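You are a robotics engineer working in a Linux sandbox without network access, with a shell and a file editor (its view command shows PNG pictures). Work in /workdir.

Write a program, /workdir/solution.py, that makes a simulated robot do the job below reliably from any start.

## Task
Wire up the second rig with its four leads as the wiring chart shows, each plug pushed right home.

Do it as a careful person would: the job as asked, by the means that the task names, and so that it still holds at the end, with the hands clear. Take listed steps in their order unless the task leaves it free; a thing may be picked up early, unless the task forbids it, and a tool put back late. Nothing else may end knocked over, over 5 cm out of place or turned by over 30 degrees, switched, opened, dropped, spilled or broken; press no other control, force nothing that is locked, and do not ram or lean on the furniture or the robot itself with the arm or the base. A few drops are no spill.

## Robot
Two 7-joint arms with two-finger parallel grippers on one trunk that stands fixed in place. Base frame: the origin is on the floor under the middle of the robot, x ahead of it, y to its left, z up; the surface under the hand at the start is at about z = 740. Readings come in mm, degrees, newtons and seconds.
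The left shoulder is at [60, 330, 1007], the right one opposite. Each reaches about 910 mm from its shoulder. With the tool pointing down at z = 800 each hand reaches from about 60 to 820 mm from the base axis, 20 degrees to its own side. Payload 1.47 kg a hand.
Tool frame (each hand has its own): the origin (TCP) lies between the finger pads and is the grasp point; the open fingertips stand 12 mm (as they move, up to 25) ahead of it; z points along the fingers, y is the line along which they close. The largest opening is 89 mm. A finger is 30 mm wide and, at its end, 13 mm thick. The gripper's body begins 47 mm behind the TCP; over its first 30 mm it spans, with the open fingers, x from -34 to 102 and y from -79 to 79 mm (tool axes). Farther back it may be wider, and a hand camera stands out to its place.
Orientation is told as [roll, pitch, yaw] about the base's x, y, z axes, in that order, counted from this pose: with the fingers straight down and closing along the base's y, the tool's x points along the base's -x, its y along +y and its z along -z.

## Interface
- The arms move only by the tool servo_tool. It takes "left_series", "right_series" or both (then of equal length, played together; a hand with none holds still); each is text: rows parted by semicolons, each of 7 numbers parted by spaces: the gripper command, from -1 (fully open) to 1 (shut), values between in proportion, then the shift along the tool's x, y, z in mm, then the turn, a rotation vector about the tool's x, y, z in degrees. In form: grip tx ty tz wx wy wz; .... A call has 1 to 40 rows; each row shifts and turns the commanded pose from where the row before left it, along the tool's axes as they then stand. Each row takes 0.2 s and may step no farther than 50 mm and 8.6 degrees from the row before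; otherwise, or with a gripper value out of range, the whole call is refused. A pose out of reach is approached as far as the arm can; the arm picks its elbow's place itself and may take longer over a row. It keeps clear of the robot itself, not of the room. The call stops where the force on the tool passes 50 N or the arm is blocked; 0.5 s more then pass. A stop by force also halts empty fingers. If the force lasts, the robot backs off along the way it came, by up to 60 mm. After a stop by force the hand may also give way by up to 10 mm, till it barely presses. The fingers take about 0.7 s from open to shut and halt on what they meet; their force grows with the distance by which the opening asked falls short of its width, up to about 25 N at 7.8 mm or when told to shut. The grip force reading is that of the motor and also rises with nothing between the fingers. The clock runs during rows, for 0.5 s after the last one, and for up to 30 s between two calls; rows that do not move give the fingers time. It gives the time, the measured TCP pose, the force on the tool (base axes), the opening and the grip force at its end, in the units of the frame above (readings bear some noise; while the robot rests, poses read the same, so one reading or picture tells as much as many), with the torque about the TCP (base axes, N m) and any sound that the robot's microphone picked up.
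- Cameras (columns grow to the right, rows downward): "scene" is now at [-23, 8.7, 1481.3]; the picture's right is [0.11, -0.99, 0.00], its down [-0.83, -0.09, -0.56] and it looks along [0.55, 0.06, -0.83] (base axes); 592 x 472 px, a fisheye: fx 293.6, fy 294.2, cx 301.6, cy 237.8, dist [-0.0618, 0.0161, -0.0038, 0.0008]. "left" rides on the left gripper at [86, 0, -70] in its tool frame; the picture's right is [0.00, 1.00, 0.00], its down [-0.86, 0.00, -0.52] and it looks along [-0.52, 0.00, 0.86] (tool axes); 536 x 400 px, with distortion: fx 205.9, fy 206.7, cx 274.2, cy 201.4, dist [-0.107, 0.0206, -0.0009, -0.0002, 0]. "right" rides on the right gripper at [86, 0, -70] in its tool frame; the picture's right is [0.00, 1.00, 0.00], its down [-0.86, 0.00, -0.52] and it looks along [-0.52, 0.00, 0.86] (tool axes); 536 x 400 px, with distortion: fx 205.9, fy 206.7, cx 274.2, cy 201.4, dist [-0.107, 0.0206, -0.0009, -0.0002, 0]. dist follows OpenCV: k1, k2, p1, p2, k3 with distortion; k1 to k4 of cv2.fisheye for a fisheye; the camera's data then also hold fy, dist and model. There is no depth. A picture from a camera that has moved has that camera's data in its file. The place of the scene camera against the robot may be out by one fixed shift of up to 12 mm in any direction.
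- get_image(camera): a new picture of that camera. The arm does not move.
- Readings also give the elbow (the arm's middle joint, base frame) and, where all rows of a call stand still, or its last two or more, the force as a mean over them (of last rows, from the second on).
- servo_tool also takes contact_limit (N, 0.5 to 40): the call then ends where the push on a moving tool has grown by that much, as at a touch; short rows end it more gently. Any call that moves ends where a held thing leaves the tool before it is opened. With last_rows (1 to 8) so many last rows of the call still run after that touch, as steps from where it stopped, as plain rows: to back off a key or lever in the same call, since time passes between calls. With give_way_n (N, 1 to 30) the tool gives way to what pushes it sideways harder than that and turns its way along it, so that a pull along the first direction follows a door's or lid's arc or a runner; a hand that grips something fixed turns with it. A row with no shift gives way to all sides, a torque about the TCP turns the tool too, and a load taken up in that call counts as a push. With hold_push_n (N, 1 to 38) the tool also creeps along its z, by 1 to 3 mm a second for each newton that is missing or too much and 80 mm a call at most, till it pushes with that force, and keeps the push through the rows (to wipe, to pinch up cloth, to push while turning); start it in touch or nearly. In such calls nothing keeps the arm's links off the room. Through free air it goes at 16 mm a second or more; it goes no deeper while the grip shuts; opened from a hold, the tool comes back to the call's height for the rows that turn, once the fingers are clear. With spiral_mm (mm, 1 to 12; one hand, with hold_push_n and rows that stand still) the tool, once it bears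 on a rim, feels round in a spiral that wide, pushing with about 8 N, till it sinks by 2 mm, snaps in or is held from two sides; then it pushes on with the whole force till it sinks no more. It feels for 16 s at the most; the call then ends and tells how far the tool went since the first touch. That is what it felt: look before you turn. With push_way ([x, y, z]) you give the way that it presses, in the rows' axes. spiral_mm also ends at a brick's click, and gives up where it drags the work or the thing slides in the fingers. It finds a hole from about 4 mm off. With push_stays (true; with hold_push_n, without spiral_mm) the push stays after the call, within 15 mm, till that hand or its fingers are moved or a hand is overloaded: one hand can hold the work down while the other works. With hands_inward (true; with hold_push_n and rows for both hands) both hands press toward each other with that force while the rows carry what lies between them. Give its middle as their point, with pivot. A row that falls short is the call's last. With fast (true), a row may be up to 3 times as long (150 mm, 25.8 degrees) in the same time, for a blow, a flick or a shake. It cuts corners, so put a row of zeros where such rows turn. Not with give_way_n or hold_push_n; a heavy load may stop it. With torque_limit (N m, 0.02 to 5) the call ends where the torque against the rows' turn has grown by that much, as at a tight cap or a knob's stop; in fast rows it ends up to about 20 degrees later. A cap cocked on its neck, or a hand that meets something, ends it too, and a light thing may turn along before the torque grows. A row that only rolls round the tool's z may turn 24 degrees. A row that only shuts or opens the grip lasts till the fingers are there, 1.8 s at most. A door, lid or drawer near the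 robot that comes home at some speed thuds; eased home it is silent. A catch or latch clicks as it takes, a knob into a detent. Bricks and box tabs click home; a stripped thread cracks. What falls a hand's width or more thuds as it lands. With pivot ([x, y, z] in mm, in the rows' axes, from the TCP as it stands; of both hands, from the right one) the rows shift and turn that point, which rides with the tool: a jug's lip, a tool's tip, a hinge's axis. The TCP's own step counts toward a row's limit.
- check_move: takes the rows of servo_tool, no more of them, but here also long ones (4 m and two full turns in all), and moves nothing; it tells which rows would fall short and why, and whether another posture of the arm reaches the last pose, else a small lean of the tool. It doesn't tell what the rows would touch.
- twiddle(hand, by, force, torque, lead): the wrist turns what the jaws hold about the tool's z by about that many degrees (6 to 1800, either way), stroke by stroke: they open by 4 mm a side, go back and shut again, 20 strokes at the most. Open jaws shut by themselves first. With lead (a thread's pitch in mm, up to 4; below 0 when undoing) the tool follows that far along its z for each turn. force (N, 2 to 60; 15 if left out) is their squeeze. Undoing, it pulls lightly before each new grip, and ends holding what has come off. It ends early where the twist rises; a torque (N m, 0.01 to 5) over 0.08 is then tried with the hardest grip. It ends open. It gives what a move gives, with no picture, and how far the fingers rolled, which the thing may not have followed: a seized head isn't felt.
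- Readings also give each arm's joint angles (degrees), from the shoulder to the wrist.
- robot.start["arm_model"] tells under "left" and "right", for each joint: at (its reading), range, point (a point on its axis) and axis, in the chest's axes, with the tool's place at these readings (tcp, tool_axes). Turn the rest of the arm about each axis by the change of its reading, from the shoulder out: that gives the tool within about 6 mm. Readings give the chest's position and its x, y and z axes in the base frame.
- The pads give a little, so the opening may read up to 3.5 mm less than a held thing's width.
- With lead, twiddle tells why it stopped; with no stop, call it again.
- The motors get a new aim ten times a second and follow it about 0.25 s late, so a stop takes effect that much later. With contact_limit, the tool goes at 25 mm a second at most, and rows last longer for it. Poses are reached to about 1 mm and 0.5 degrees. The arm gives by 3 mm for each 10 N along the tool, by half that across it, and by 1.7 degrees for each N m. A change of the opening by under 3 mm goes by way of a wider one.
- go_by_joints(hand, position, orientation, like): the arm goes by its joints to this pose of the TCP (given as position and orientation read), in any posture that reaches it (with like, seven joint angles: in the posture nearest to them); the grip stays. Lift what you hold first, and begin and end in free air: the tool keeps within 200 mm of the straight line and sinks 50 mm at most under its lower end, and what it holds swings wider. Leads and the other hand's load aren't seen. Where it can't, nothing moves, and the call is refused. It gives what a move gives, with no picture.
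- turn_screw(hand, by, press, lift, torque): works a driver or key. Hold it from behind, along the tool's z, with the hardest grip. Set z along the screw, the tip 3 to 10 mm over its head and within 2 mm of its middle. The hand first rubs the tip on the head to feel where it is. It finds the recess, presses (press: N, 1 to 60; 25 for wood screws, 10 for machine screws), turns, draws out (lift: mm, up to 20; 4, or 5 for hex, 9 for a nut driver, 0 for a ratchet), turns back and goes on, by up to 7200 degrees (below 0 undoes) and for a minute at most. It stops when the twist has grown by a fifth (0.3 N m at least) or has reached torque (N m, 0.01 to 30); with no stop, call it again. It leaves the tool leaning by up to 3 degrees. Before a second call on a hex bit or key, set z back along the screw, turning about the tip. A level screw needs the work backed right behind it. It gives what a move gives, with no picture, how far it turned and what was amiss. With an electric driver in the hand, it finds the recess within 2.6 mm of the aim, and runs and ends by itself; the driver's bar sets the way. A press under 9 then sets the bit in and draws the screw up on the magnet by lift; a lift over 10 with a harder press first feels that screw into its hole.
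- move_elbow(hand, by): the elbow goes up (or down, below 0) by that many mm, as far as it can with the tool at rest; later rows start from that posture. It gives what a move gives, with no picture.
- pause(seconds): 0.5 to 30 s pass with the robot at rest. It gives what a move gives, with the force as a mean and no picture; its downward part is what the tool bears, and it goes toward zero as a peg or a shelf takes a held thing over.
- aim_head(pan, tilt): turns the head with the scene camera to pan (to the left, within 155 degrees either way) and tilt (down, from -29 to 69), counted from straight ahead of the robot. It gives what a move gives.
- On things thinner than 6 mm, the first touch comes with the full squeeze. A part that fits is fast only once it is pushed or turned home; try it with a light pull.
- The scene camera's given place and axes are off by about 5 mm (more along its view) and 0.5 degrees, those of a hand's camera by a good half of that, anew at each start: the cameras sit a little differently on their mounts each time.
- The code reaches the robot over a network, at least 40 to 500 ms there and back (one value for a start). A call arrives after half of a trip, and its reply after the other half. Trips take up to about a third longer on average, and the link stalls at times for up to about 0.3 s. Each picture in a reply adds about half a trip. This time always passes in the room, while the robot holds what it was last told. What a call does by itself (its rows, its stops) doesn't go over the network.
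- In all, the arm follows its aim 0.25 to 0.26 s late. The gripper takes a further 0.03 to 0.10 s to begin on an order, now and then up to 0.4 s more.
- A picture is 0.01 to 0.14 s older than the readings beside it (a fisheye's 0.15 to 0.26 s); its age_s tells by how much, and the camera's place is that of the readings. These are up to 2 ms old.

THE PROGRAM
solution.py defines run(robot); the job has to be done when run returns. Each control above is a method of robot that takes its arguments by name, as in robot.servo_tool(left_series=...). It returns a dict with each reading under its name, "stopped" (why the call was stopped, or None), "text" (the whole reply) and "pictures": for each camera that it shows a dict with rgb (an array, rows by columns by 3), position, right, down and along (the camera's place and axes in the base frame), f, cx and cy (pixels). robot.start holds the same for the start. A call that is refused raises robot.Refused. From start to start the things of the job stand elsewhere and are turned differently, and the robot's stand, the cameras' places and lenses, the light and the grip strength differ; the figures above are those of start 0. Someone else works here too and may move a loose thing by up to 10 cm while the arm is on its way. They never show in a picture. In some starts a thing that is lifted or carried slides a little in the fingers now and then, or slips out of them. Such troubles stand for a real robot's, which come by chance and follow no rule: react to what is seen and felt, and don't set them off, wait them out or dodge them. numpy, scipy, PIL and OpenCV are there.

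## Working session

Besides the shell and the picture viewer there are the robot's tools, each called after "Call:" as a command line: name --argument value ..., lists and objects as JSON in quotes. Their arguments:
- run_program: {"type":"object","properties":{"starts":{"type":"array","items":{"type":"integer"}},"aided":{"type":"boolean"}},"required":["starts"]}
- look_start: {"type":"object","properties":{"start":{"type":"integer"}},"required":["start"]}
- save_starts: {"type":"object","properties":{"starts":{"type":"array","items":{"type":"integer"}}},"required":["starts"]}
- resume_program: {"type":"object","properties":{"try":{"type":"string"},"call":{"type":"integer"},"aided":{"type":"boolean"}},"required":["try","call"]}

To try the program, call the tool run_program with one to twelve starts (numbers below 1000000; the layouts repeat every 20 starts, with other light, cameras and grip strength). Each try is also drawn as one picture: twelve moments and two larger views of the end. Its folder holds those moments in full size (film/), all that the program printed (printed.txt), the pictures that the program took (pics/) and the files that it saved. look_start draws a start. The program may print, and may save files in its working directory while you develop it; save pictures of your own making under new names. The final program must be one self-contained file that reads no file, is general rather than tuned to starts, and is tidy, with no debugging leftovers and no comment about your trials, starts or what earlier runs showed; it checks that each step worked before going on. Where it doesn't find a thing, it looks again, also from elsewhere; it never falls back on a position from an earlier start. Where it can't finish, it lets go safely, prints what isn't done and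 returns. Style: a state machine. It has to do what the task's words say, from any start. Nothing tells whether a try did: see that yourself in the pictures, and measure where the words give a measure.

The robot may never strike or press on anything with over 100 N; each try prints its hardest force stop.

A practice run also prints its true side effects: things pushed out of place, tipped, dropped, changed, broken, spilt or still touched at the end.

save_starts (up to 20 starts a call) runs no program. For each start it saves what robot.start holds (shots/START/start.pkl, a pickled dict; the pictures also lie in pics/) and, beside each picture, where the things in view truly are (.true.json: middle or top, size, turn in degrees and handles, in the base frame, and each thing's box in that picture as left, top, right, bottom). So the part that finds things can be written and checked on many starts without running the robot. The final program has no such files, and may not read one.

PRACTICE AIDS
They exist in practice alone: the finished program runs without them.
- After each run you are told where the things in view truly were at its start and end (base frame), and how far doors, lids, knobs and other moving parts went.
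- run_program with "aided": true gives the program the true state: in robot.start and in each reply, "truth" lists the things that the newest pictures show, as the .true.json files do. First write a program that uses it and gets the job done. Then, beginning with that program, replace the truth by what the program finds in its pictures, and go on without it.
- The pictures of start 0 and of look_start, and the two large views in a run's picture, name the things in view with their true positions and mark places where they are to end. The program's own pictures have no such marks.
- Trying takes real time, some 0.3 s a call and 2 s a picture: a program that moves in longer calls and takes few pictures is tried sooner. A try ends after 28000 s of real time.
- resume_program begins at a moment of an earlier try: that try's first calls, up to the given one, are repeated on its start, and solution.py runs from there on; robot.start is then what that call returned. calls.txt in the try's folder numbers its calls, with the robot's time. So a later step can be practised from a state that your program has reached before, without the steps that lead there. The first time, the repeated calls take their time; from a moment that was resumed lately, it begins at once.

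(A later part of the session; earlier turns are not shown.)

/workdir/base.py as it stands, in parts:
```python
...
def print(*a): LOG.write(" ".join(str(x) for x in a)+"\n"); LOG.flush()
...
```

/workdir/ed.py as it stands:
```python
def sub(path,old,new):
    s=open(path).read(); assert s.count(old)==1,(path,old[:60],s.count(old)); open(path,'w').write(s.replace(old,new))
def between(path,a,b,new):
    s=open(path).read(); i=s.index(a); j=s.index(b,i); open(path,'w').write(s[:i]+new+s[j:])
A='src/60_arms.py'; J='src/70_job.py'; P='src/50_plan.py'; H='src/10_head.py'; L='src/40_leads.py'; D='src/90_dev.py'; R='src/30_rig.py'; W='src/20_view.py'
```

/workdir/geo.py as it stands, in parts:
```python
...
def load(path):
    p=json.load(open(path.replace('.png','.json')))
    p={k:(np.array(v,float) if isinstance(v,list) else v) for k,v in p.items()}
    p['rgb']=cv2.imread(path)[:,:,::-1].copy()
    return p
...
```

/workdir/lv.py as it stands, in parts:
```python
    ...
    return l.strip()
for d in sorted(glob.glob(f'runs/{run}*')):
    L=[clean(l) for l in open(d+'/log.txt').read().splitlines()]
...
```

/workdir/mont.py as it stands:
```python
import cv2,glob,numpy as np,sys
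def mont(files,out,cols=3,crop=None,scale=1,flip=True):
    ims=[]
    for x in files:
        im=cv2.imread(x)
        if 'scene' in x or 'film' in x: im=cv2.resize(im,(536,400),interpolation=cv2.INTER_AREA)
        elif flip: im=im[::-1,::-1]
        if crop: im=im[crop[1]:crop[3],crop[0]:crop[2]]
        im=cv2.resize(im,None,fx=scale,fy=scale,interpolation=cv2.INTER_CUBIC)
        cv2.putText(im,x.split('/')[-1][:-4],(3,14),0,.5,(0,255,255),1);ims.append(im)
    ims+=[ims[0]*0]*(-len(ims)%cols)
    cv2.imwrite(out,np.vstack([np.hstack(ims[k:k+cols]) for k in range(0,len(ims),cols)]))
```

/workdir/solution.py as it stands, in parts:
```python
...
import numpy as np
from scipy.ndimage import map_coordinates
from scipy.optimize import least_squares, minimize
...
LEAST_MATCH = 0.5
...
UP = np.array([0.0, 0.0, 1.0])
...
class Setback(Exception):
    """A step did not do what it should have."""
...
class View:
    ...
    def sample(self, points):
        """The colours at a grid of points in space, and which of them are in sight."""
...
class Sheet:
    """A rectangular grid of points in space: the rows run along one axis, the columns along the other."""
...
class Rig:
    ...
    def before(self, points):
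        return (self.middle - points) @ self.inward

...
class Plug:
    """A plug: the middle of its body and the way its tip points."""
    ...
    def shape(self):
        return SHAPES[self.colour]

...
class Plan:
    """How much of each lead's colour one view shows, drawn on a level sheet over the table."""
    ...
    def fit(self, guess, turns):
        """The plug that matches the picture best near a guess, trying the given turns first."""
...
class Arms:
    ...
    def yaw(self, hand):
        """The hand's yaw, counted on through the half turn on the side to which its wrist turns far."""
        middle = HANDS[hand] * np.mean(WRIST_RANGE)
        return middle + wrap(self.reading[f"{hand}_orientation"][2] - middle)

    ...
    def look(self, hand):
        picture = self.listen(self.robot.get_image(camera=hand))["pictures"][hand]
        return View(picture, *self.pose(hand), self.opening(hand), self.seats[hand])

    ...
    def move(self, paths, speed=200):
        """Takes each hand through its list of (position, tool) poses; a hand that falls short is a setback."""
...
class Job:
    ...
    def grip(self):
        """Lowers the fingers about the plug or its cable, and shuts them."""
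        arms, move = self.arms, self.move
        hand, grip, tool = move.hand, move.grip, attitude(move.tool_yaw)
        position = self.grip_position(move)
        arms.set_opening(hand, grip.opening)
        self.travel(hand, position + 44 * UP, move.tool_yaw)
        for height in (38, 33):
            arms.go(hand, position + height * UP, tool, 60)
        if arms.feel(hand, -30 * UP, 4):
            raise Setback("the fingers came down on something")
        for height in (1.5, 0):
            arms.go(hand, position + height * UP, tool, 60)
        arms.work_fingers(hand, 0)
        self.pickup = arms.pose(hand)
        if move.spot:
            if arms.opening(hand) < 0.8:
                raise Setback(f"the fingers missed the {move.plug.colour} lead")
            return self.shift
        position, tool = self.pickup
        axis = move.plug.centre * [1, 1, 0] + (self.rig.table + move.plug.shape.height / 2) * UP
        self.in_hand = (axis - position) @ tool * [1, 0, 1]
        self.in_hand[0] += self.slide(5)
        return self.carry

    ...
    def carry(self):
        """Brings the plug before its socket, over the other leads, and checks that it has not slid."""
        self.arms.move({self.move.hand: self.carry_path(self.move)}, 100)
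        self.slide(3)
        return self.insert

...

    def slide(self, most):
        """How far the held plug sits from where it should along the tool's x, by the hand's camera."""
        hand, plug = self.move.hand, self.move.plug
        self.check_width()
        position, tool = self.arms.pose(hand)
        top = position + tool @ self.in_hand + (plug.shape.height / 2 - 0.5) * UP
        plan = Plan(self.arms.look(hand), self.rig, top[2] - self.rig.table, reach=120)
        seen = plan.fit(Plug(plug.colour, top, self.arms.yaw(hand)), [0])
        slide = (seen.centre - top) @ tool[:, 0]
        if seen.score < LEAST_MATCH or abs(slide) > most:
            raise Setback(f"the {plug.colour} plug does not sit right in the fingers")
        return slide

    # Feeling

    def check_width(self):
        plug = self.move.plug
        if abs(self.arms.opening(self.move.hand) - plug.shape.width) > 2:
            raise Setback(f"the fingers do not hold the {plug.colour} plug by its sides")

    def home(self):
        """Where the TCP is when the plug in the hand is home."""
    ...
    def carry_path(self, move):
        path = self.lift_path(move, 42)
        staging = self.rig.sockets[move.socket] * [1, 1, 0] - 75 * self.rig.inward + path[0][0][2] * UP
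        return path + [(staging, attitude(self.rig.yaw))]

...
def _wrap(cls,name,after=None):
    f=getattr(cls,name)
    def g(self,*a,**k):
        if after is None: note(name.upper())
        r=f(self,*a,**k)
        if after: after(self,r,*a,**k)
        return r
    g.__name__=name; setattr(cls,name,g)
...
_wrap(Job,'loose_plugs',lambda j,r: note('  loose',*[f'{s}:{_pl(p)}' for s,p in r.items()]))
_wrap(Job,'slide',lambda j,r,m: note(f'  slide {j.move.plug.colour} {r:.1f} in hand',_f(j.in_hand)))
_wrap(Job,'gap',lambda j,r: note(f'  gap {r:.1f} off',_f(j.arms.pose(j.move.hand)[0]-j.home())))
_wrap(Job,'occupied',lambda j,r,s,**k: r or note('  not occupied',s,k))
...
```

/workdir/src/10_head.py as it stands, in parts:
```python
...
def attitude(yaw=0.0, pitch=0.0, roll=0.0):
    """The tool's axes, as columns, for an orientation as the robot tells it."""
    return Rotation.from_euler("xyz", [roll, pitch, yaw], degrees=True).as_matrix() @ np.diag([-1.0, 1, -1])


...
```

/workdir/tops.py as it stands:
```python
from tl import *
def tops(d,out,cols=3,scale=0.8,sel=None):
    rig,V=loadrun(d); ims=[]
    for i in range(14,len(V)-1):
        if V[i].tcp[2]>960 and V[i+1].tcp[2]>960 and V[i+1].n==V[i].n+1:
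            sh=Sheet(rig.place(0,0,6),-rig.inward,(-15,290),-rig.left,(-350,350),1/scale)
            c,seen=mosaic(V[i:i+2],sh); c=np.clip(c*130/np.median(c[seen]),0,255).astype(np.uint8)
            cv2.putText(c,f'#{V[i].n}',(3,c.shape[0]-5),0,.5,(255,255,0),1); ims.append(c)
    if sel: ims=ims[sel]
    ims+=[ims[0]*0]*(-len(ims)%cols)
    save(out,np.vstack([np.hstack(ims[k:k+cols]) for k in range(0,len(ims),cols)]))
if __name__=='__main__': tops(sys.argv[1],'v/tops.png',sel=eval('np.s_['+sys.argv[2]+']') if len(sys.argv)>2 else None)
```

```bash
cd /workdir && python3 - <<'E'
from ed import *
between(J,"    def slide(","    # Feeling",'''    def look_at_held(self):
        """Checks the plug between the fingers; returns the edges across its top, as the hand's camera sees them."""
        hand, plug = self.move.hand, self.move.plug
        self.check_width()
        view = self.arms.look(hand)
        top = view.tcp + view.tool @ self.in_hand + (plug.shape.height / 2 - 0.5) * UP
        plan = Plan(view, self.rig, top[2] - self.rig.table, reach=120)
        seen = plan.fit(Plug(plug.colour, top, self.arms.yaw(hand)), [0])
        if seen.score < LEAST_MATCH or np.linalg.norm(seen.centre - top) > 5.5:
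            raise Setback(f"the {plug.colour} plug does not sit right in the fingers")
        ends, sides = plug.shape.length / 2, plug.shape.width / 2 - 1.5
        strip = Sheet(top, view.tool[:, 0], (-ends - 14, ends + 20), view.tool[:, 1], (-sides, sides), 0.25)
        slopes = gaussian_filter1d(np.log(view.sample(strip.points)[0] + 20), 3, axis=0, order=1)
        return np.sqrt(np.linalg.norm(slopes, axis=-1)).astype(np.float32)

''')
sub(J,"        self.in_hand[0] += self.slide(5)\n","")
between(J,"        self.arms.move({self.move.hand: self.carry_path","        return self.insert",'''        before = self.look_at_held()
        self.arms.move({self.move.hand: self.carry_path(self.move)}, 100)
        likeness = cv2.matchTemplate(self.look_at_held(), before[40:-40], cv2.TM_CCOEFF_NORMED).ravel()
        if likeness.max() > likeness[35:46].max() + 0.1:
            raise Setback(f"the {self.move.plug.colour} plug slid in the fingers")
''')
sub(H,"import map_coordinates","import gaussian_filter1d, map_coordinates")
between(D,"_wrap(Job,'slide'","_wrap(Job,'gap'","")
E
cat src/*.py > solution.py; python3 -c "import solution"
```

```text
(no output)
```

Call:
run_program --starts '[5,8,11,14,1,10]' --aided true

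```text
start 5: the program ran to its end; ended at 585 s after 352 calls; force stops 0; side effects: none; picture: runs/010_start5/film.png
truly, at the start (base frame, mm): red lead middle [357.0, -47.0, 742.0]; red plug middle [469.0, -33.0, 746.0], turned -99.0 degrees; red plug middle [460.0, -92.0, 746.0], turned -99.0 degrees; blue lead middle [424.0, 142.0, 742.0]; blue plug middle [530.0, 179.0, 745.0], turned -86.0 degrees; blue plug middle [534.0, 119.0, 745.0], turned -86.0 degrees; yellow lead middle [457.0, -276.0, 743.0]; yellow plug middle [533.0, -192.0, 746.0], turned -57.0 degrees; yellow plug middle [566.0, -242.0, 746.0], turned -57.0 degrees; white lead middle [453.0, -58.0, 744.0]; white plug middle [564.0, -70.0, 745.0], turned -115.0 degrees; white plug middle [539.0, -124.0, 745.0], turned -115.0 degrees; servo carton middle [415.0, 430.0, 750.0], turned -93.0 degrees; camera carton middle [495.0, 430.0, 748.0], turned -90.0 degrees; bearing carton middle [575.0, 430.0, 748.0], turned -86.0 degrees; wiring chart middle [803.0, 104.0, 864.0], turned -91.0 degrees
truly, at the end (base frame, mm): red lead middle [505.0, 216.0, 752.0]; red plug middle [609.0, 240.0, 766.0], turned -90.0 degrees; red plug middle [609.0, 161.0, 766.0], turned -91.0 degrees; blue lead middle [502.0, 69.0, 753.0]; blue plug middle [608.0, 105.0, 766.0], turned -90.0 degrees; blue plug middle [608.0, 31.0, 766.0], turned -90.0 degrees; yellow lead middle [508.0, -148.0, 753.0]; yellow plug middle [611.0, -65.0, 766.0], turned -90.0 degrees; yellow plug middle [611.0, -197.0, 766.0], turned -90.0 degrees; white lead middle [512.0, -185.0, 754.0]; white plug middle [609.0, -112.0, 766.0], turned -90.0 degrees; white plug middle [609.0, -288.0, 766.0], turned -90.0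 degrees; servo carton middle [415.0, 430.0, 750.0], turned -93.0 degrees; camera carton middle [495.0, 430.0, 748.0], turned -90.0 degrees; thick disc middle [452.0, -532.0, 746.0], turned -30.0 degrees; bearing carton middle [575.0, 430.0, 748.0], turned -86.0 degrees
truly, parts that move: brown mailer right inner wall turns from 90 (shut) to 0 (open) degrees: -0 at the start, -0 to -0 on the way, -0 at the end; brown mailer right outer wall turns from 90 (shut) to 0 (open) degrees: -0 at the start, -0 to -0 on the way, -0 at the end
Setback: the blue plug does not sit right in the fingers.
All four leads are plugged in.

start 8: the program ran to its end; ended at 1245 s after 748 calls; force stops 0; side effects: none; picture: runs/010_start8/film.png
truly, at the start (base frame, mm): red lead middle [443.0, 108.0, 743.0]; red plug middle [552.0, 81.0, 746.0], turned -119.0 degrees; red plug middle [522.0, 29.0, 746.0], turned -119.0 degrees; blue lead middle [358.0, 166.0, 743.0]; blue plug middle [468.0, 160.0, 745.0], turned -108.0 degrees; blue plug middle [452.0, 102.0, 745.0], turned -111.0 degrees; yellow lead middle [444.0, -281.0, 743.0]; yellow plug middle [556.0, -261.0, 746.0], turned -95.0 degrees; yellow plug middle [551.0, -321.0, 746.0], turned -95.0 degrees; white lead middle [382.0, -108.0, 742.0]; white plug middle [487.0, -71.0, 745.0], turned -86.0 degrees; white plug middle [492.0, -131.0, 745.0], turned -86.0 degrees; servo carton middle [415.0, 430.0, 750.0], turned -93.0 degrees
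truly, at the end (base frame, mm): red lead middle [372.0, 183.0, 744.0]; red plug middle [522.0, 243.0, 746.0], turned -85.0 degrees; red plug middle [398.0, 64.0, 746.0], turned -113.0 degrees; blue lead middle [414.0, 172.0, 743.0]; blue plug middle [512.0, 133.0, 745.0], turned -130.0 degrees; blue plug middle [486.0, 79.0, 745.0], turned -129.0 degrees; yellow lead middle [505.0, -134.0, 752.0]; yellow plug middle [611.0, -65.0, 766.0], turned -90.0 degrees; yellow plug middle [611.0, -197.0, 766.0], turned -90.0 degrees; white lead middle [509.0, -197.0, 753.0]; white plug middle [609.0, -113.0, 766.0], turned -90.0 degrees; white plug middle [609.0, -288.0, 766.0], turned -90.0 degrees; servo carton middle [415.0, 430.0, 750.0], turned -93.0 degrees; camera carton middle [495.0, 430.0, 748.0], turned -90.0 degrees; thick disc middle [452.0, -532.0, 746.0], turned -30.0 degrees; bearing carton middle [575.0, 430.0, 748.0], turned -86.0 degrees
truly, parts that move: brown mailer right inner wall turns from 90 (shut) to 0 (open) degrees: -0 at the start, -0 to -0 on the way, -0 at the end
Setback: the blue plug does not sit right in the fingers.
Setback: the blue plug does not sit right in the fingers.
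Setback: the blue plug does not sit right in the fingers.
Setback: the blue plug does not sit right in the fingers.
Setback: the blue plug does not sit right in the fingers.
Setback: the blue plug does not sit right in the fingers.
Setback: the blue plug does not sit right in the fingers.
Setback: the blue plug does not sit right in the fingers.
Setback: the blue plug does not sit right in the fingers.
Setback: the blue plug does not sit right in the fingers.
Setback: the blue plug does not sit right in the fingers.
Not done: red lead in supply OUT, red lead in driver POWER, blue lead in driver DATA, blue lead in computer ARM.

start 11: the program ran to its end; ended at 817 s after 428 calls; force stops 0; side effects: none; picture: runs/010_start11/film.png
truly, at the start (base frame, mm): red lead middle [344.0, 113.0, 743.0]; red plug middle [450.0, 86.0, 746.0], turned -117.0 degrees; red plug middle [426.0, 34.0, 746.0], turned -120.0 degrees; blue lead middle [396.0, 160.0, 743.0]; blue plug middle [502.0, 196.0, 745.0], turned -87.0 degrees; blue plug middle [506.0, 136.0, 745.0], turned -89.0 degrees; yellow lead middle [353.0, -212.0, 743.0]; yellow plug middle [462.0, -241.0, 746.0], turned -120.0 degrees; yellow plug middle [433.0, -293.0, 746.0], turned -118.0 degrees; white lead middle [343.0, -157.0, 743.0]; white plug middle [435.0, -95.0, 745.0], turned -70.0 degrees; white plug middle [455.0, -151.0, 745.0], turned -72.0 degrees
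truly, at the end (base frame, mm): red lead middle [474.0, 230.0, 751.0]; red plug middle [559.0, 161.0, 767.0], turned -90.0 degrees; red plug middle [559.0, 240.0, 766.0], turned -90.0 degrees; blue lead middle [489.0, 123.0, 755.0]; blue plug middle [558.0, 105.0, 766.0], turned -90.0 degrees; blue plug middle [558.0, 31.0, 766.0], turned -90.0 degrees; yellow lead middle [455.0, -134.0, 753.0]; yellow plug middle [561.0, -65.0, 766.0], turned -90.0 degrees; yellow plug middle [561.0, -197.0, 766.0], turned -90.0 degrees; white lead middle [460.0, -197.0, 753.0]; white plug middle [559.0, -113.0, 766.0], turned -90.0 degrees; white plug middle [559.0, -288.0, 766.0], turned -90.0 degrees; servo carton middle [365.0, 430.0, 750.0], turned -93.0 degrees; camera carton middle [445.0, 430.0, 748.0], turned -90.0 degrees; thick disc middle [402.0, -532.0, 746.0], turned -30.0 degrees; bearing carton middle [525.0, 430.0, 748.0], turned -86.0 degrees
truly, parts that move: brown mailer right inner wall turns from 90 (shut) to 0 (open) degrees: -0 at the start, -0 to -0 on the way, -0 at the end; brown mailer right wall top turns from 90 (shut) to 0 (open) degrees: -0 at the start, -0 to -0 on the way, -0 at the end
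Setback: the left hand fell short of its pose.
Setback: the left hand fell short of its pose.
Setback: the fingers came down on something.
All four leads are plugged in.

start 14: the program ran to its end; ended at 506 s after 297 calls; force stops 0; side effects: none; picture: runs/010_start14/film.png
truly, at the start (base frame, mm): red lead middle [375.0, 35.0, 744.0]; red plug middle [460.0, 114.0, 746.0], turned -63.0 degrees; red plug middle [482.0, 56.0, 746.0], turned -61.0 degrees; blue lead middle [291.0, 191.0, 738.0]; blue plug middle [402.0, 208.0, 745.0], turned -97.0 degrees; blue plug middle [395.0, 149.0, 745.0], turned -97.0 degrees; yellow lead middle [366.0, -67.0, 747.0]; yellow plug middle [469.0, -108.0, 746.0], turned -129.0 degrees; yellow plug middle [439.0, -158.0, 746.0], turned -126.0 degrees; white lead middle [388.0, -64.0, 742.0]; white plug middle [474.0, 9.0, 745.0], turned -67.0 degrees; white plug middle [499.0, -46.0, 745.0], turned -65.0 degrees; thick disc middle [452.0, -482.0, 746.0], turned -30.0 degrees; thick disc middle [542.0, -482.0, 746.0], turned -70.0 degrees
truly, at the end (base frame, mm): red lead middle [502.0, 250.0, 752.0]; red plug middle [609.0, 290.0, 766.0], turned -89.0 degrees; red plug middle [609.0, 211.0, 766.0], turned -90.0 degrees; blue lead middle [502.0, 120.0, 753.0]; blue plug middle [608.0, 155.0, 766.0], turned -90.0 degrees; blue plug middle [608.0, 81.0, 766.0], turned -90.0 degrees; yellow lead middle [508.0, -66.0, 753.0]; yellow plug middle [611.0, -15.0, 766.0], turned -90.0 degrees; yellow plug middle [611.0, -147.0, 766.0], turned -90.0 degrees; white lead middle [510.0, -148.0, 752.0]; white plug middle [608.0, -63.0, 767.0], turned -90.0 degrees; white plug middle [609.0, -238.0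, 766.0], turned -90.0 degrees; servo carton middle [415.0, 480.0, 750.0], turned -93.0 degrees; camera carton middle [495.0, 480.0, 748.0], turned -90.0 degrees; thick disc middle [452.0, -482.0, 746.0], turned -30.0 degrees; bearing carton middle [575.0, 480.0, 748.0], turned -86.0 degrees
truly, parts that move: brown mailer right inner wall turns from 90 (shut) to 0 (open) degrees: -0 at the start, -0 to -0 on the way, -0 at the end; brown mailer right outer wall turns from 90 (shut) to 0 (open) degrees: -0 at the start, -0 to -0 on the way, -0 at the end
Setback: the white plug does not sit right in the fingers.
All four leads are plugged in.

start 1: the program ran to its end; ended at 388 s after 244 calls; force stops 0; side effects: none; picture: runs/010_start1/film.png
truly, at the start (base frame, mm): red lead middle [317.0, 158.0, 743.0]; red plug middle [427.0, 175.0, 746.0], turned -96.0 degrees; red plug middle [421.0, 116.0, 746.0], turned -96.0 degrees; blue lead middle [423.0, 269.0, 742.0]; blue plug middle [530.0, 302.0, 745.0], turned -88.0 degrees; blue plug middle [532.0, 242.0, 745.0], turned -88.0 degrees; yellow lead middle [364.0, -61.0, 743.0]; yellow plug middle [477.0, -78.0, 746.0], turned -114.0 degrees; yellow plug middle [453.0, -133.0, 746.0], turned -114.0 degrees; white lead middle [420.0, 84.0, 743.0]; white plug middle [523.0, 46.0, 745.0], turned -125.0 degrees; white plug middle [489.0, -3.0, 745.0], turned -125.0 degrees; camera carton middle [445.0, 530.0, 748.0], turned -90.0 degrees; servo carton middle [365.0, 530.0, 750.0], turned -93.0 degrees; bearing carton middle [525.0, 530.0, 748.0], turned -86.0 degrees; wiring chart middle [758.0, 163.0, 864.0], turned -86.0 degrees
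truly, at the end (base frame, mm): red lead middle [476.0, 175.0, 755.0]; red plug middle [459.0, 245.0, 746.0], turned -63.0 degrees; red plug middle [559.0, 261.0, 766.0], turned -89.0 degrees; blue lead middle [444.0, 251.0, 750.0]; blue plug middle [555.0, 210.0, 767.0], turned -106.0 degrees; blue plug middle [496.0, 160.0, 745.0], turned -122.0 degrees; yellow lead middle [496.0, 21.0, 758.0]; yellow plug middle [561.0, 35.0, 766.0], turned -90.0 degrees; yellow plug middle [561.0, -96.0, 766.0], turned -92.0 degrees; white lead middle [489.0, -58.0, 754.0]; white plug middle [558.0, -13.0, 766.0], turned -90.0 degrees; white plug middle [558.0, -188.0, 766.0], turned -90.0 degrees; servo carton middle [365.0, 530.0, 750.0], turned -93.0 degrees; camera carton middle [445.0, 530.0, 748.0], turned -90.0 degrees; thick disc middle [402.0, -432.0, 746.0], turned -30.0 degrees; bearing carton middle [525.0, 530.0, 748.0], turned -86.0 degrees
truly, parts that move: brown mailer right inner wall turns from 90 (shut) to 0 (open) degrees: -0 at the start, -0 to -0 on the way, -0 at the end
Setback: the left hand fell short of its pose.
Setback: the left hand fell short of its pose.
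Setback: the left hand fell short of its pose.
Setback: the left hand fell short of its pose.
Setback: the left hand fell short of its pose.
Setback: the left hand fell short of its pose.
Setback: the left hand fell short of its pose.
Setback: the left hand fell short of its pose.
Setback: the left hand fell short of its pose.
Setback: the left hand fell short of its pose.
Setback: the left hand fell short of its pose.
Setback: the left hand fell short of its pose.
Setback: the left hand fell short of its pose.
Setback: the left hand fell short of its pose.
Setback: the left hand fell short of its pose.
Setback: the left hand fell short of its pose.
Setback: the left hand fell short of its pose.
Setback: the left hand fell short of its pose.
Setback: the left hand fell short of its pose.
Setback: the left hand fell short of its pose.
Not done: red lead in supply OUT.

start 10: the program ran to its end; ended at 482 s after 312 calls; force stops 0; side effects: none; picture: runs/010_start10/film.png
truly, at the start (base frame, mm): red lead middle [379.0, 86.0, 743.0]; red plug middle [497.0, 83.0, 746.0], turned -128.0 degrees; red plug middle [460.0, 36.0, 746.0], turned -128.0 degrees; blue lead middle [263.0, 141.0, 741.0]; blue plug middle [369.0, 177.0, 745.0], turned -87.0 degrees; blue plug middle [372.0, 118.0, 745.0], turned -87.0 degrees; yellow lead middle [378.0, -254.0, 743.0]; yellow plug middle [491.0, -240.0, 746.0], turned -98.0 degrees; yellow plug middle [483.0, -299.0, 746.0], turned -98.0 degrees; white lead middle [349.0, -68.0, 742.0]; white plug middle [461.0, -73.0, 745.0], turned -109.0 degrees; white plug middle [442.0, -130.0, 745.0], turned -109.0 degrees; wiring chart middle [753.0, 115.0, 864.0], turned -89.0 degrees; camera carton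 middle [445.0, 430.0, 748.0], turned -90.0 degrees; servo carton middle [365.0, 430.0, 750.0], turned -93.0 degrees; bearing carton middle [525.0, 430.0, 748.0], turned -86.0 degrees
truly, at the end (base frame, mm): red lead middle [465.0, 163.0, 753.0]; red plug middle [559.0, 240.0, 766.0], turned -90.0 degrees; red plug middle [559.0, 161.0, 766.0], turned -90.0 degrees; blue lead middle [452.0, 71.0, 753.0]; blue plug middle [558.0, 105.0, 766.0], turned -90.0 degrees; blue plug middle [559.0, 31.0, 766.0], turned -90.0 degrees; yellow lead middle [455.0, -133.0, 752.0]; yellow plug middle [561.0, -65.0, 766.0], turned -90.0 degrees; yellow plug middle [561.0, -197.0, 766.0], turned -90.0 degrees; white lead middle [459.0, -198.0, 754.0]; white plug middle [558.0, -113.0, 766.0], turned -90.0 degrees; white plug middle [559.0, -288.0, 766.0], turned -90.0 degrees; servo carton middle [365.0, 430.0, 750.0], turned -93.0 degrees; camera carton middle [445.0, 430.0, 748.0], turned -90.0 degrees; thick disc middle [402.0, -532.0, 746.0], turned -30.0 degrees; bearing carton middle [525.0, 430.0, 748.0], turned -86.0 degrees
truly, parts that move: brown mailer right inner wall turns from 90 (shut) to 0 (open) degrees: -0 at the start, -0 to -0 on the way, -0 at the end
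Setback: the blue plug does not sit right in the fingers.
Setback: the blue plug does not sit right in the fingers.
All four leads are plugged in.
```

```bash
cd /workdir; python3 lv.py 010_start1/ 2>/dev/null| head -20; python3 lv.py 010_start11; python3 lv.py 010_start5;  python3 lv.py 010_start14; python3 lv.py 010_start10; python3 tops.py 010_start1
```

```text
== runs/010_start11
39 SETBACK the left hand fell short of its pose
139 SETBACK the left hand fell short of its pose
202 shift left driver POWER red[431 28]-11°s0.91 grip[370 40] w3.5 c0.69 tool-12 cost1.13 red[431 158]-0°s1.00
221 shift right camera OUT white[484 -172]-30°s0.98 grip[425 -135] w3.5 c1.10 tool-37 cost1.57 white[484 -242]-0°s1.00
240 shift right camera OUT white[471 -182]23°s0.91 grip[374 -168] w3.5 c1.20 tool-46 cost1.67 white[471 -252]-0°s1.00
259 shift right camera OUT white[473 -178]44°s0.93 grip[488 -163] w17 c0.36 tool44 cost0.86 white[473 -248]-0°s1.00
305 shift left supply OUT red[430 114]-12°s0.93 grip[361 127] w3.5 c0.72 tool-9 cost1.13 red[430 184]-0°s1.00
351 shift left driver POWER red[438 44]-81°s0.87 grip[439 37] w12 c0.18 tool99 cost0.77 red[428 14]-0°s1.00
356 SETBACK the fingers came down on something
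365 shift left driver POWER red[436 45]-98°s0.89 grip[435 38] w12 c0.12 tool82 cost0.68 red[416 15]-0°s1.00
384 shift right driver POWER red[416 18]-65°s0.89 grip[422 6] w12 c0.23 tool-65 cost0.80 red[416 -12]-0°s1.00
428 END rounds 22 clock 816.5 calls 428 seated 8
== runs/010_start5
48 SETBACK the blue plug does not sit right in the fingers
221 shift right driver POWER red[460 -101]-11°s0.85 grip[406 -92] w3.5 c0.65 tool-9 cost1.17 red[470 -31]-0°s1.00
240 shift right supply OUT red[480 -32]-22°s0.75 grip[415 -6] w3.5 c0.72 tool-22 cost1.31 red[530 -22]-0°s1.00
286 shift right driver POWER red[483 -37]-61°s0.88 grip[483 -37] w12 c0.00 tool-61 cost0.58 red[483 -37]-0°s1.00
305 shift right driver POWER red[483 -37]-41°s0.90 grip[483 -37] w12 c0.00 tool-41 cost0.56 red[483 -37]-0°s1.00
352 END rounds 15 clock 585.2 calls 352 seated 8
== runs/010_start14
46 SETBACK the white plug does not sit right in the fingers
226 shift left computer KEYS yellow[516 160]45°s0.96 grip[480 120] w3.5 c0.65 tool56 cost1.27 yellow[536 30]-0°s1.00
297 END rounds 12 clock 506.1 calls 297 seated 8
== runs/010_start10
163 spiral the right tool went since the first touch: [8.6, -2.5, 1.7] | heard: snap | stopped in row 8 (right hand): it sank and bears again, or is held from two side
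209 SETBACK the blue plug does not sit right in the fingers
229 SETBACK the blue plug does not sit right in the fingers
267 shift left computer ARM blue[493 30]-6°s0.92 grip[493 30] w17 c0.00 tool-6 cost0.53 blue[493 30]-0°s1.00
304 spiral the left tool went since the first touch: [8.8, 2.7, 1.1] | heard: snap | stopped in row 8 (left hand): it sank and bears again, or is held from two sides;
312 END rounds 14 clock 481.9 calls 312 seated 8
```

View /workdir/v/tops.png

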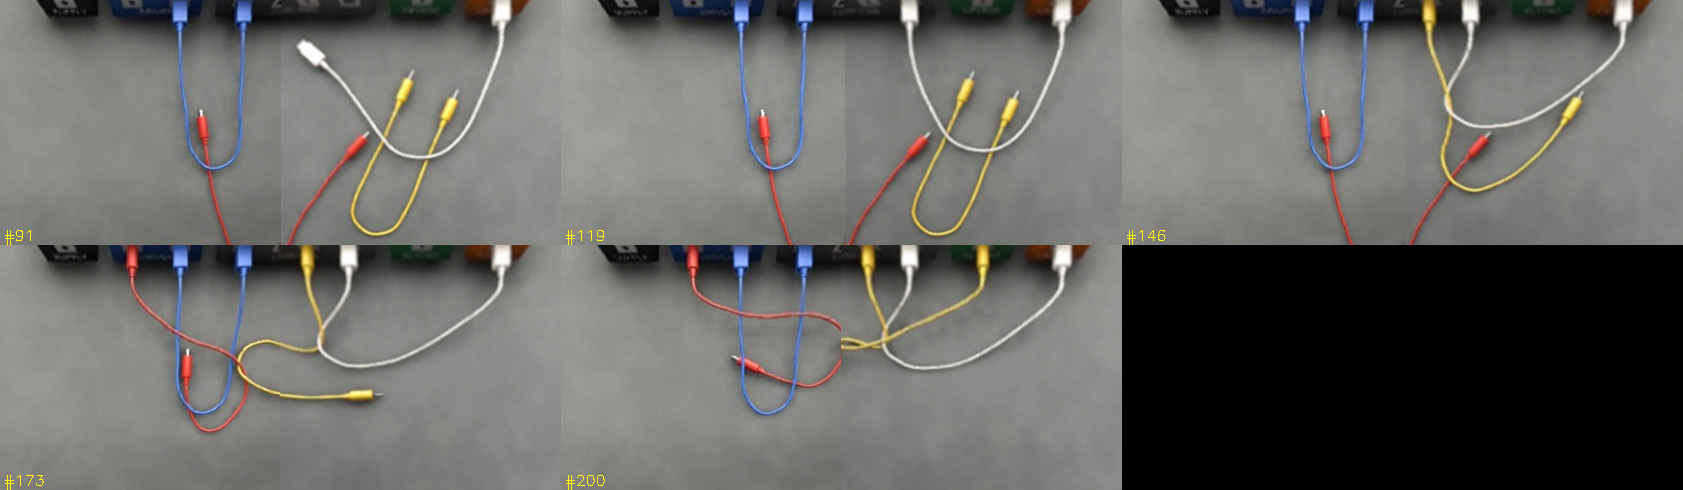

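```bash
cd /workdir && sed -i "s#glob.glob(f'runs/{run}\*')#(glob.glob(f'runs/{run}') or glob.glob(f'runs/{run}*'))#" lv.py; python3 lv.py 010_start1 200 228 210 | grep -v "^CHOOSE"; python3 lv.py 010_start11 36 40 200;  python3 lv.py 010_start11 136 140 200
```

```text
== runs/010_start1
#200 pic 38 left r[439 194 746]64/90 r[559 261 766]0/90 b[558 205 766]0/90 b[558 131 766]0/90 y[561 35 766]0/90 y[561 -97 766]0/90 w[558 -13 766]0/90 w[558 -188 766]0/90
#201 pic 39 right r[439 194 746]64/90 r[559 261 766]0/90 b[558 205 766]0/90 b[558 131 766]0/90 y[561 35 766]0/90 y[561 -97 766]0/90 w[558 -13 766]0/90 w[558 -188 766]0/90
loose supply OUT:red[437 184]66°s0.64
#202 t318 r [374.6 -293.9 968.9] [0.1 -0.1 -0.2] F[0.3 -0.3 0.0] w88.8 g0.0
try left supply OUT red[437 184]66°s0.64 grip[433 174] w12 c0.24 tool66 cost0.76
#203 check left hand would fall short: row 2, 3, 4, 5, 6, 7 (row 2: joint 2, 7 at its end (1 is at the shoulder); short by 57.0 mm and 30.0 degrees; another posture of the
try left supply OUT red[437 184]66°s0.64 grip[431 171] w12 c0.25 tool66 cost0.73 red[437 264]-0°s1.00
#204 check left hand would fall short: row 2, 3, 4, 5, 6, 7 (row 2: joint 2, 7 at its end (1 is at the shoulder); short by 57.0 mm and 30.0 degrees; another posture of the
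try left supply OUT red[437 184]66°s0.64 grip[428 165] w12 c0.35 tool66 cost0.83 red[437 264]-0°s1.00
#205 check left hand would fall short: row 2, 3, 4, 5, 6, 7 (row 2: joint 2, 7 at its end (1 is at the shoulder); short by 57.0 mm and 30.0 degrees; another posture of the
#206 t321 l [375.9 446.0 969.3] [-0.1 0.0 -0.1] F[0.5 0.3 0.8] w88.6 g0.0
try right supply OUT red[437 184]66°s0.64 grip[431 171] w12 c0.25 tool-114 cost1.08 red[437 264]-0°s1.00
PEER
#208 t327 r [427.3 161.4 846.1] [-0.1 0.2 -114.0] F[-0.1 0.6 -0.8] w88.8 g0.1
#209 pic 40 right r[439 194 746]64/90 r[559 261 766]0/90 b[558 205 766]0/90 b[558 131 766]0/90 y[561 35 766]0/90 y[561 -97 766]0/90 w[558 -13 766]0/90 w[558 -188 766]0/90
loose supply OUT:red[438 192]64°s0.79
#210 t334 r [373.4 -294.5 969.7] [0.3 0.0 -0.5] F[-0.9 0.0 0.1] w88.8 g0.1
try left supply OUT red[438 192]64°s0.79 grip[429 173] w12 c0.40 tool64 cost0.87 red[438 252]-0°s1.00
#211 check left hand would fall short: row 2, 3, 4, 5, 6, 7 (row 2: joint 2, 7 at its end (1 is at the shoulder); short by 77.0 mm and 18.0 degrees; another posture of the
try right supply OUT red[438 192]64°s0.79 grip[429 173] w12 c0.40 tool-116 cost1.22 red[438 252]-0°s1.00
GRIP
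#213 t340 r [427.8 173.0 810.3] [-0.1 -0.1 -115.5] F[0.3 0.5 0.8] w23.7 g0.1
#214 t341 r [428.7 172.5 804.3] [-0.1 -0.1 -115.5] F[0.0 -0.7 -0.1] w23.7 g0.1
#215 t342 r [428.7 173.1 799.3] [-0.1 -0.1 -115.5] F[0.1 0.2 0.2] w23.7 g0.1
#216 t345 r [428.4 172.9 770.4] [0.0 -0.1 -115.5] F[0.4 0.4 -0.4] w23.7 g0.0 {'contact_limit': 4}
#217 t346 r [428.6 173.4 768.4] [0.0 -0.1 -115.5] F[0.2 0.1 -0.6] w23.7 g0.1
#218 t347 r [429.3 172.3 767.3] [-0.1 -0.1 -115.5] F[-0.3 0.3 0.4] w23.7 g0.0
#219 t348 r [429.2 172.3 767.3] [-0.1 -0.1 -115.5] F[0.2 -0.4 -0.1] w12.0 g28.1
SHIFT
#220 t352 r [422.3 249.1 806.5] [0.1 0.7 179.6] F[5.1 -4.1 -1.6] w12.0 g27.6
#221 t356 r [420.0 250.1 770.4] [0.0 0.7 179.6] F[4.1 -4.8 0.2] w12.0 g27.5 {'contact_limit': 3}
#222 t358 r [422.2 249.6 771.1] [0.1 1.1 179.4] F[1.7 -2.0 0.1] w22.8 g0.0
#223 t360 r [426.5 245.5 841.4] [0.4 0.6 179.4] F[7.4 -5.9 -4.5] w22.8 g0.0
INSPECT
#224 t362 l [405.8 353.6 970.3] [-0.3 -0.2 -0.3] F[-0.3 1.7 1.3] w88.6 g0.3 r [423.1 221.3 856.8] [-0.7 0.0 -164.1] F[1.5 -1.7 -0.6] w88.8 g0.0  left hand out of reach, approached as far as the arm can: row 5 (
SETBACK the left hand fell short of its pose
RECOVER
INSPECT
#225 t363 l [407.1 349.9 970.4] [-0.7 -0.2 -0.3] F[-2.1 3.6 2.9] w88.9 g0.0 r [424.1 218.9 857.5] [-0.9 -0.2 -163.1] F[2.3 -5.0 -3.3] w88.8 g0.1  left hand out of reach, approached as far as the arm can: row 2 
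SETBACK the left hand fell short of its pose
RECOVER
INSPECT
#226 t364 l [407.7 346.9 970.6] [-0.8 -0.3 -0.4] F[-2.9 4.1 3.2] w88.9 g0.6 r [425.1 216.0 858.0] [-0.9 -0.4 -161.8] F[2.8 -4.4 -3.5] w88.8 g0.0  left hand out of reach, approached as far as the arm can: row 2 
SETBACK the left hand fell short of its pose
RECOVER
INSPECT
#227 t365 l [408.6 345.0 970.8] [-0.8 -0.3 -0.5] F[-3.4 3.5 3.2] w88.9 g0.8 r [425.7 213.9 858.7] [-0.9 -0.4 -160.7] F[3.4 -3.6 -2.4] w88.8 g0.0  left hand out of reach, approached as far as the arm can: row 2 
SETBACK the left hand fell short of its pose
RECOVER
INSPECT
#228 t366 l [409.1 343.1 970.5] [-0.7 -0.2 -0.5] F[-3.6 3.6 1.6] w88.9 g0.1 r [425.3 211.7 860.5] [-0.9 -0.2 -159.1] F[2.5 -3.3 -1.4] w88.8 g0.1  left hand out of reach, approached as far as the arm can: row 2 
SETBACK the left hand fell short of its pose
RECOVER
INSPECT
== runs/010_start11
#36 t64 l [472.6 71.9 846.8] [0.8 -0.1 -27.0] F[-0.1 0.0 1.4] w89.1 g0.2
#37 pic 16 left r[450 86 746]-27/90 r[426 34 746]-30/90 b[502 196 745]3/90 b[506 136 745]1/90 y[462 -241 746]-30/90 y[433 -293 746]-28/90 w[435 -95 745]20/90 w[455 -151 745]18/90
CHOOSE
loose supply OUT:red[452 86]-28°s0.91 driver POWER:red[428 33]-30°s0.91 driver DATA:blue[504 196]5°s0.85 computer ARM:blue[507 137]2°s0.90 computer KEYS:yellow[460 -241]-30°s0.88 keypad OUT:yellow[432
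try left supply OUT red[452 86]-28°s0.91 grip[446 89] w12 c0.00 tool-28 cost1.81
#38 check left hand would fall short: row 2, 3, 4 (row 2: joint 3, 7 at its end (1 is at the shoulder); short by 4.0 mm and 2.0 degrees; another posture of the arm reache
#39 t68 l [463.7 97.3 857.0] [0.1 0.1 -25.1] F[-0.1 1.1 -0.1] w89.1 g0.0  left hand out of reach, approached as far as the arm can: row 3 (row 3: joint 3, 7 at its end (1 is at the shoulder); short by
SETBACK the left hand fell short of its pose
RECOVER
#40 t70 l [463.9 97.1 857.2] [0.2 0.1 -25.2] F[-0.6 -0.5 0.3] w89.1 g0.1
== runs/010_start11
#136 t245 l [443.9 88.3 768.6] [1.0 -0.4 -27.1] F[0.7 0.1 -0.1] w23.7 g0.1
#137 t247 l [444.0 88.1 768.9] [1.0 -0.4 -27.2] F[-0.3 -1.3 -0.2] w11.8 g28.0
CARRY
#138 pic 35 left r[450 86 746]-27/89 r[426 34 746]-30/90 b[502 196 745]3/90 b[506 136 745]1/90 y[561 -65 766]0/90 y[561 -197 766]0/90 w[559 -113 766]0/90 w[484 -172 745]-30/90
#139 t250 l [444.0 87.3 768.9] [1.0 -0.4 -27.2] F[0.0 0.4 -0.1] w11.8 g27.7  left hand out of reach, approached as far as the arm can: row 1 (row 1: joint 3, 7 at its end (1 is at the shoulder); short
SETBACK the left hand fell short of its pose
RECOVER
#140 t251 l [444.1 87.3 768.9] [1.0 -0.4 -27.2] F[0.3 -0.1 -0.4] w22.8 g0.0
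```

```bash
cd /workdir && python3 -c "
import pickle
for i in range(20):
    s=pickle.load(open(f'/workdir/shots/{i}/start.pkl','rb'))
    print(i,*[[round(x) for x in s[k]] for k in ('left_joint angles','right_joint angles','left_position','right_position','chest position')],s['left_orientation'][2])
m=s['arm_model']['left']
for k in m: print(k,m[k])
"; python3 -c "
from mont import *
import glob
f=sorted(glob.glob('runs/010_start1/film/*'));print(f[:3],len(f))
mont([f[i] for i in (1,3,5,7,9,11)],'v/a.png',3)"
```

```text
0 [37, -23, -15, 121, -6, 81, -156] [61, -21, -22, 117, -8, 82, -138] [408, 219, 1074] [374, -116, 1083] [0, 0, 1007] 0.0
1 [-61, -36, 50, 129, 28, 77, 157] [45, -8, -16, 116, -2, 71, -150] [431, 316, 1009] [446, -122, 1021] [0, 0, 1007] 0.0
2 [114, -48, -82, 96, -47, 92, -146] [83, -20, -50, 119, -16, 74, -141] [570, 315, 1026] [437, -153, 1026] [0, 0, 1007] 0.1
3 [51, -18, -13, 114, -4, 83, -141] [83, -28, -50, 120, -22, 80, -139] [378, 103, 1089] [426, -182, 1044] [0, 0, 1007] 0.0
4 [31, -29, -14, 125, -7, 84, -160] [38, -7, -8, 110, -1, 77, -150] [384, 258, 1080] [449, -113, 1055] [0, 0, 1007] 0.0
5 [40, -14, -14, 122, -4, 72, -153] [81, -32, -47, 122, -23, 82, -138] [432, 165, 1023] [417, -201, 1050] [0, 0, 1007] 0.0
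6 [39, -17, -14, 116, -4, 80, -154] [94, -43, -56, 114, -34, 93, -136] [425, 183, 1074] [442, -246, 1074] [0, 0, 1007] 0.0
7 [61, -26, -23, 120, -10, 84, -138] [81, -31, -47, 119, -22, 84, -139] [364, 144, 1088] [418, -198, 1062] [0, 0, 1007] 0.0
8 [61, -26, -23, 121, -10, 84, -138] [83, -28, -49, 119, -21, 80, -139] [364, 146, 1082] [426, -180, 1049] [0, 0, 1007] 0.0
9 [-64, -22, 54, 122, 18, 72, 162] [58, -11, -28, 114, -5, 76, -148] [475, 345, 1006] [443, -133, 1048] [0, 0, 1007] 0.0
10 [52, -10, -23, 116, -4, 73, -149] [81, -28, -49, 123, -22, 78, -139] [444, 130, 1033] [423, -187, 1033] [0, 0, 1007] 0.0
11 [61, -21, -21, 115, -8, 85, -139] [78, -35, -44, 120, -24, 87, -139] [372, 121, 1099] [407, -220, 1073] [0, 0, 1007] 0.0
12 [27, -7, 2, 110, 0, 77, -151] [58, -26, -20, 119, -9, 86, -140] [449, 113, 1054] [362, -149, 1096] [0, 0, 1007] 0.0
13 [57, -10, -27, 112, -5, 77, -148] [83, -27, -49, 116, -20, 82, -139] [444, 130, 1053] [427, -178, 1065] [0, 0, 1007] 0.0
14 [40, -14, -14, 114, -3, 80, -153] [83, -18, -51, 120, -15, 72, -142] [432, 166, 1072] [439, -147, 1015] [0, 0, 1007] 0.0
15 [40, -14, -14, 115, -3, 78, -153] [96, -37, -56, 108, -30, 95, -136] [433, 162, 1064] [442, -218, 1106] [0, 0, 1007] 0.0
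16 [38, -19, -14, 117, -5, 81, -155] [78, -36, -46, 126, -26, 82, -138] [421, 192, 1074] [408, -219, 1039] [0, 0, 1007] 0.0
17 [28, -6, 2, 114, 0, 71, -150] [79, -34, -46, 123, -24, 83, -138] [450, 108, 1019] [411, -213, 1052] [0, 0, 1007] 0.0
18 [48, -11, -20, 113, -4, 78, -150] [82, -25, -50, 123, -20, 75, -140] [441, 140, 1059] [429, -174, 1020] [0, 0, 1007] 0.0
19 [94, -45, -56, 108, -37, 100, -139] [42, -13, -4, 114, -1, 79, -141] [452, 284, 1106] [384, -78, 1071] [0, 0, 1007] 0.1
at [94.37, -45.32, -56.0, 107.51, -36.8, 99.59, -138.91]
range [[-175.0, 175.0], [-116.0, 118.0], [-175.0, 175.0], [-3.0, 181.0], [-175.0, 175.0], [-95.0, 178.0], [-175.0, 175.0]]
point [[60.0, 330.0, 0.0], [60.0, 330.0, 0.0], [75.9, 537.7, 206.0], [117.7, 513.8, 226.9], [394.9, 333.8, 345.6], [394.9, 333.8, 345.6], [452.4, 284.0, 248.6]]
axis [[0.0, 0.0, -1.0], [0.9971, -0.0762, 0.0], [-0.0542, -0.7089, -0.7032], [0.602, 0.5387, -0.5894], [-0.7434, 0.6475, -0.1676], [0.6566, 0.7542, 0.0014], [-0.0016, -0.0004, 1.0]]
slides [False, False, False, False, False, False, False]
tcp [452.6, 284.0, 98.8]
tool_axes [[-1.0, -0.0009, -0.0016], [-0.0009, 1.0, 0.0004], [0.0016, 0.0004, -1.0]]
['runs/010_start1/film/00_0s.png', 'runs/010_start1/film/01_26s.png', 'runs/010_start1/film/02_44s.png'] 12
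```

View /workdir/v/a.png

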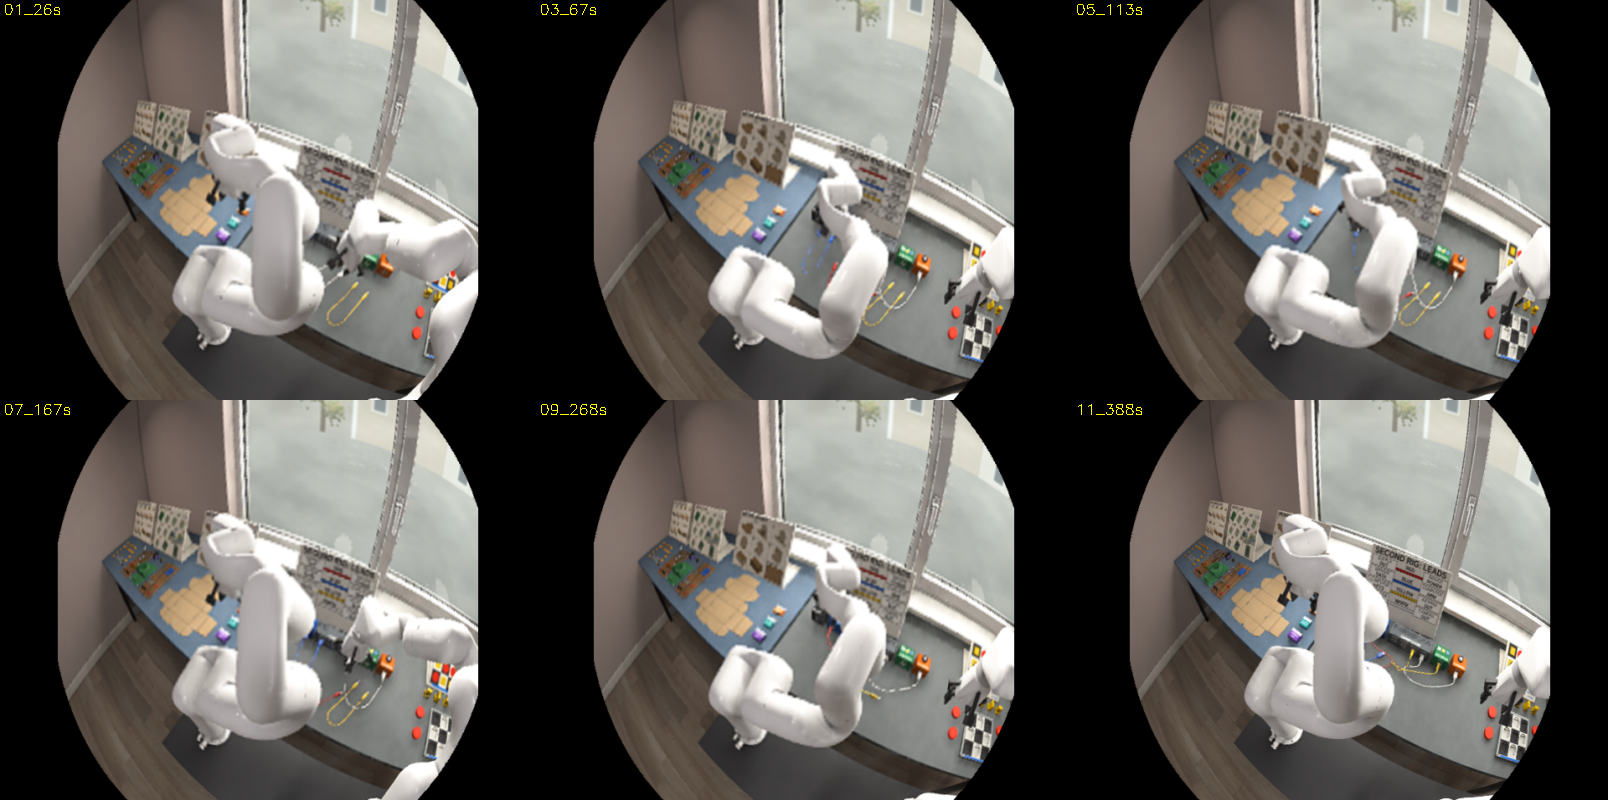

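```bash
cd /workdir && cat > kin.py <<'E'
from tl import *
S=pickle.load(open('shots/0/start.pkl','rb'))
def fk(q,h='left'):
    m=S['arm_model'][h]; R=np.eye(3); t=np.zeros(3); pts=[]
    for a,p,ax,qq in zip(m['at'],m['point'],m['axis'],q):
        pts.append(R@p+t+[0,0,1007.2]); r=Rotation.from_rotvec(np.array(ax)*(qq-a),degrees=True).as_matrix()
        t=R@(np.array(p)-r@p)+t; R=R@r
    return R@m['tcp']+t+[0,0,1007.2],R@np.array(m['tool_axes']).T,pts
def ik(p,T,q0,j5):
    def res(q):
        a,R,_=fk(q); return np.r_[a-p,3*Rotation.from_matrix(R.T@T).as_rotvec(degrees=True),q[4]-j5]
    r=least_squares(res,q0); return r.x,r.cost
if __name__=='__main__':
    np.set_printoptions(precision=0,suppress=True,linewidth=200)
    for p in [(370,400,970),(450,170,970),(555,290,788),(650,30,788),(650,340,788),(400,150,768),(480,-80,768),(370,260,768)]:
        print(p)
        for j5 in (-10,-30,-50):
            q,c=ik(np.array(p,float),attitude(0),[60,-30,-30,110,j5,70,-140],j5)
            print('   ',j5,q,'elbow',fk(q)[2][3],'' if c<1 else 'X')
E
python3 kin.py
```

```text
(370, 400, 970)
    -10 [   7.  -32.  -18.  144.  -10.   67. -184.] elbow [ -49.  360. 1283.] 
    -30 [  41.  -44.  -44.  143.  -30.   74. -165.] elbow [ -49.  473. 1244.] 
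    -50 [  67.  -69.  -55.  140.  -50.   95. -145.] elbow [  -2.  589. 1139.] 
(450, 170, 970)
    -10 [  69.  -13.  -44.  126.  -10.   64. -150.] elbow [  84.  370. 1301.] 
    -30 [ 101.  -30.  -68.  125.  -30.   70. -133.] elbow [ 133.  450. 1270.] 
    -50 [ 115.  -54.  -70.  122.  -50.   86. -118.] elbow [ 201.  515. 1192.] 
(555, 290, 788)
    -10 [ -12.   22.   17.  122.  -10.   37. -168.] elbow [ 215.  347. 1261.] 
    -30 [ 142.  -29. -136.  121.  -30.   42. -154.] elbow [ 219.  408. 1246.] 
    -50 [ 126.  -42. -117.  119.  -50.   52. -142.] elbow [ 224.  476. 1208.] 
(650, 30, 788)
    -10 [  20.   50.   11.   74.  -10.   57. -148.] elbow [ 300.  234. 1156.] 
    -30 [   6.   55.   33.   73.  -30.   61. -138.] elbow [ 320.  274. 1141.] 
    -50 [ 176.  -63. -127.   71.  -50.   69. -130.] elbow [ 338.  308. 1111.] 
(650, 340, 788)
    -10 [ -12.   36.   12.   98.  -10.   47. -175.] elbow [ 272.  362. 1213.] 
    -30 [ 149.  -42. -144.   97.  -30.   51. -162.] elbow [ 271.  419. 1197.] 
    -50 [ 136.  -53. -124.   95.  -50.   61. -152.] elbow [ 270.  475. 1160.] 
(400, 150, 768)
    -10 [  -3.    9.   29.  147.  -10.   26. -145.] elbow [ 152.  309. 1290.] 
    -30 [ -35.   17.   59.  145.  -30.   29. -130.] elbow [ 175.  356. 1280.] 
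    -50 [ -49.   30.   72.  143.  -50.   38. -116.] elbow [ 203.  417. 1253.] 
(480, -80, 768)
    -10 [  34.   38.   11.   99.  -10.   44. -129.] elbow [ 236.  197. 1208.] 
    -30 [  16.   43.   33.   98.  -30.   48. -117.] elbow [ 274.  238. 1192.] 
    -50 [ 182.  -53. -126.   96.  -50.   58. -106.] elbow [ 312.  279. 1157.] 
(370, 260, 768)
    -10 [  70.   -4.  -59.  160.  -10.   23. -160.] elbow [ 104.  342. 1301.] 
    -30 [  90.  -13.  -84.  159.  -30.   26. -146.] elbow [ 113.  388. 1294.] 
    -50 [  94.  -25.  -91.  157.  -50.   34. -132.] elbow [ 122.  451. 1272.] 
```

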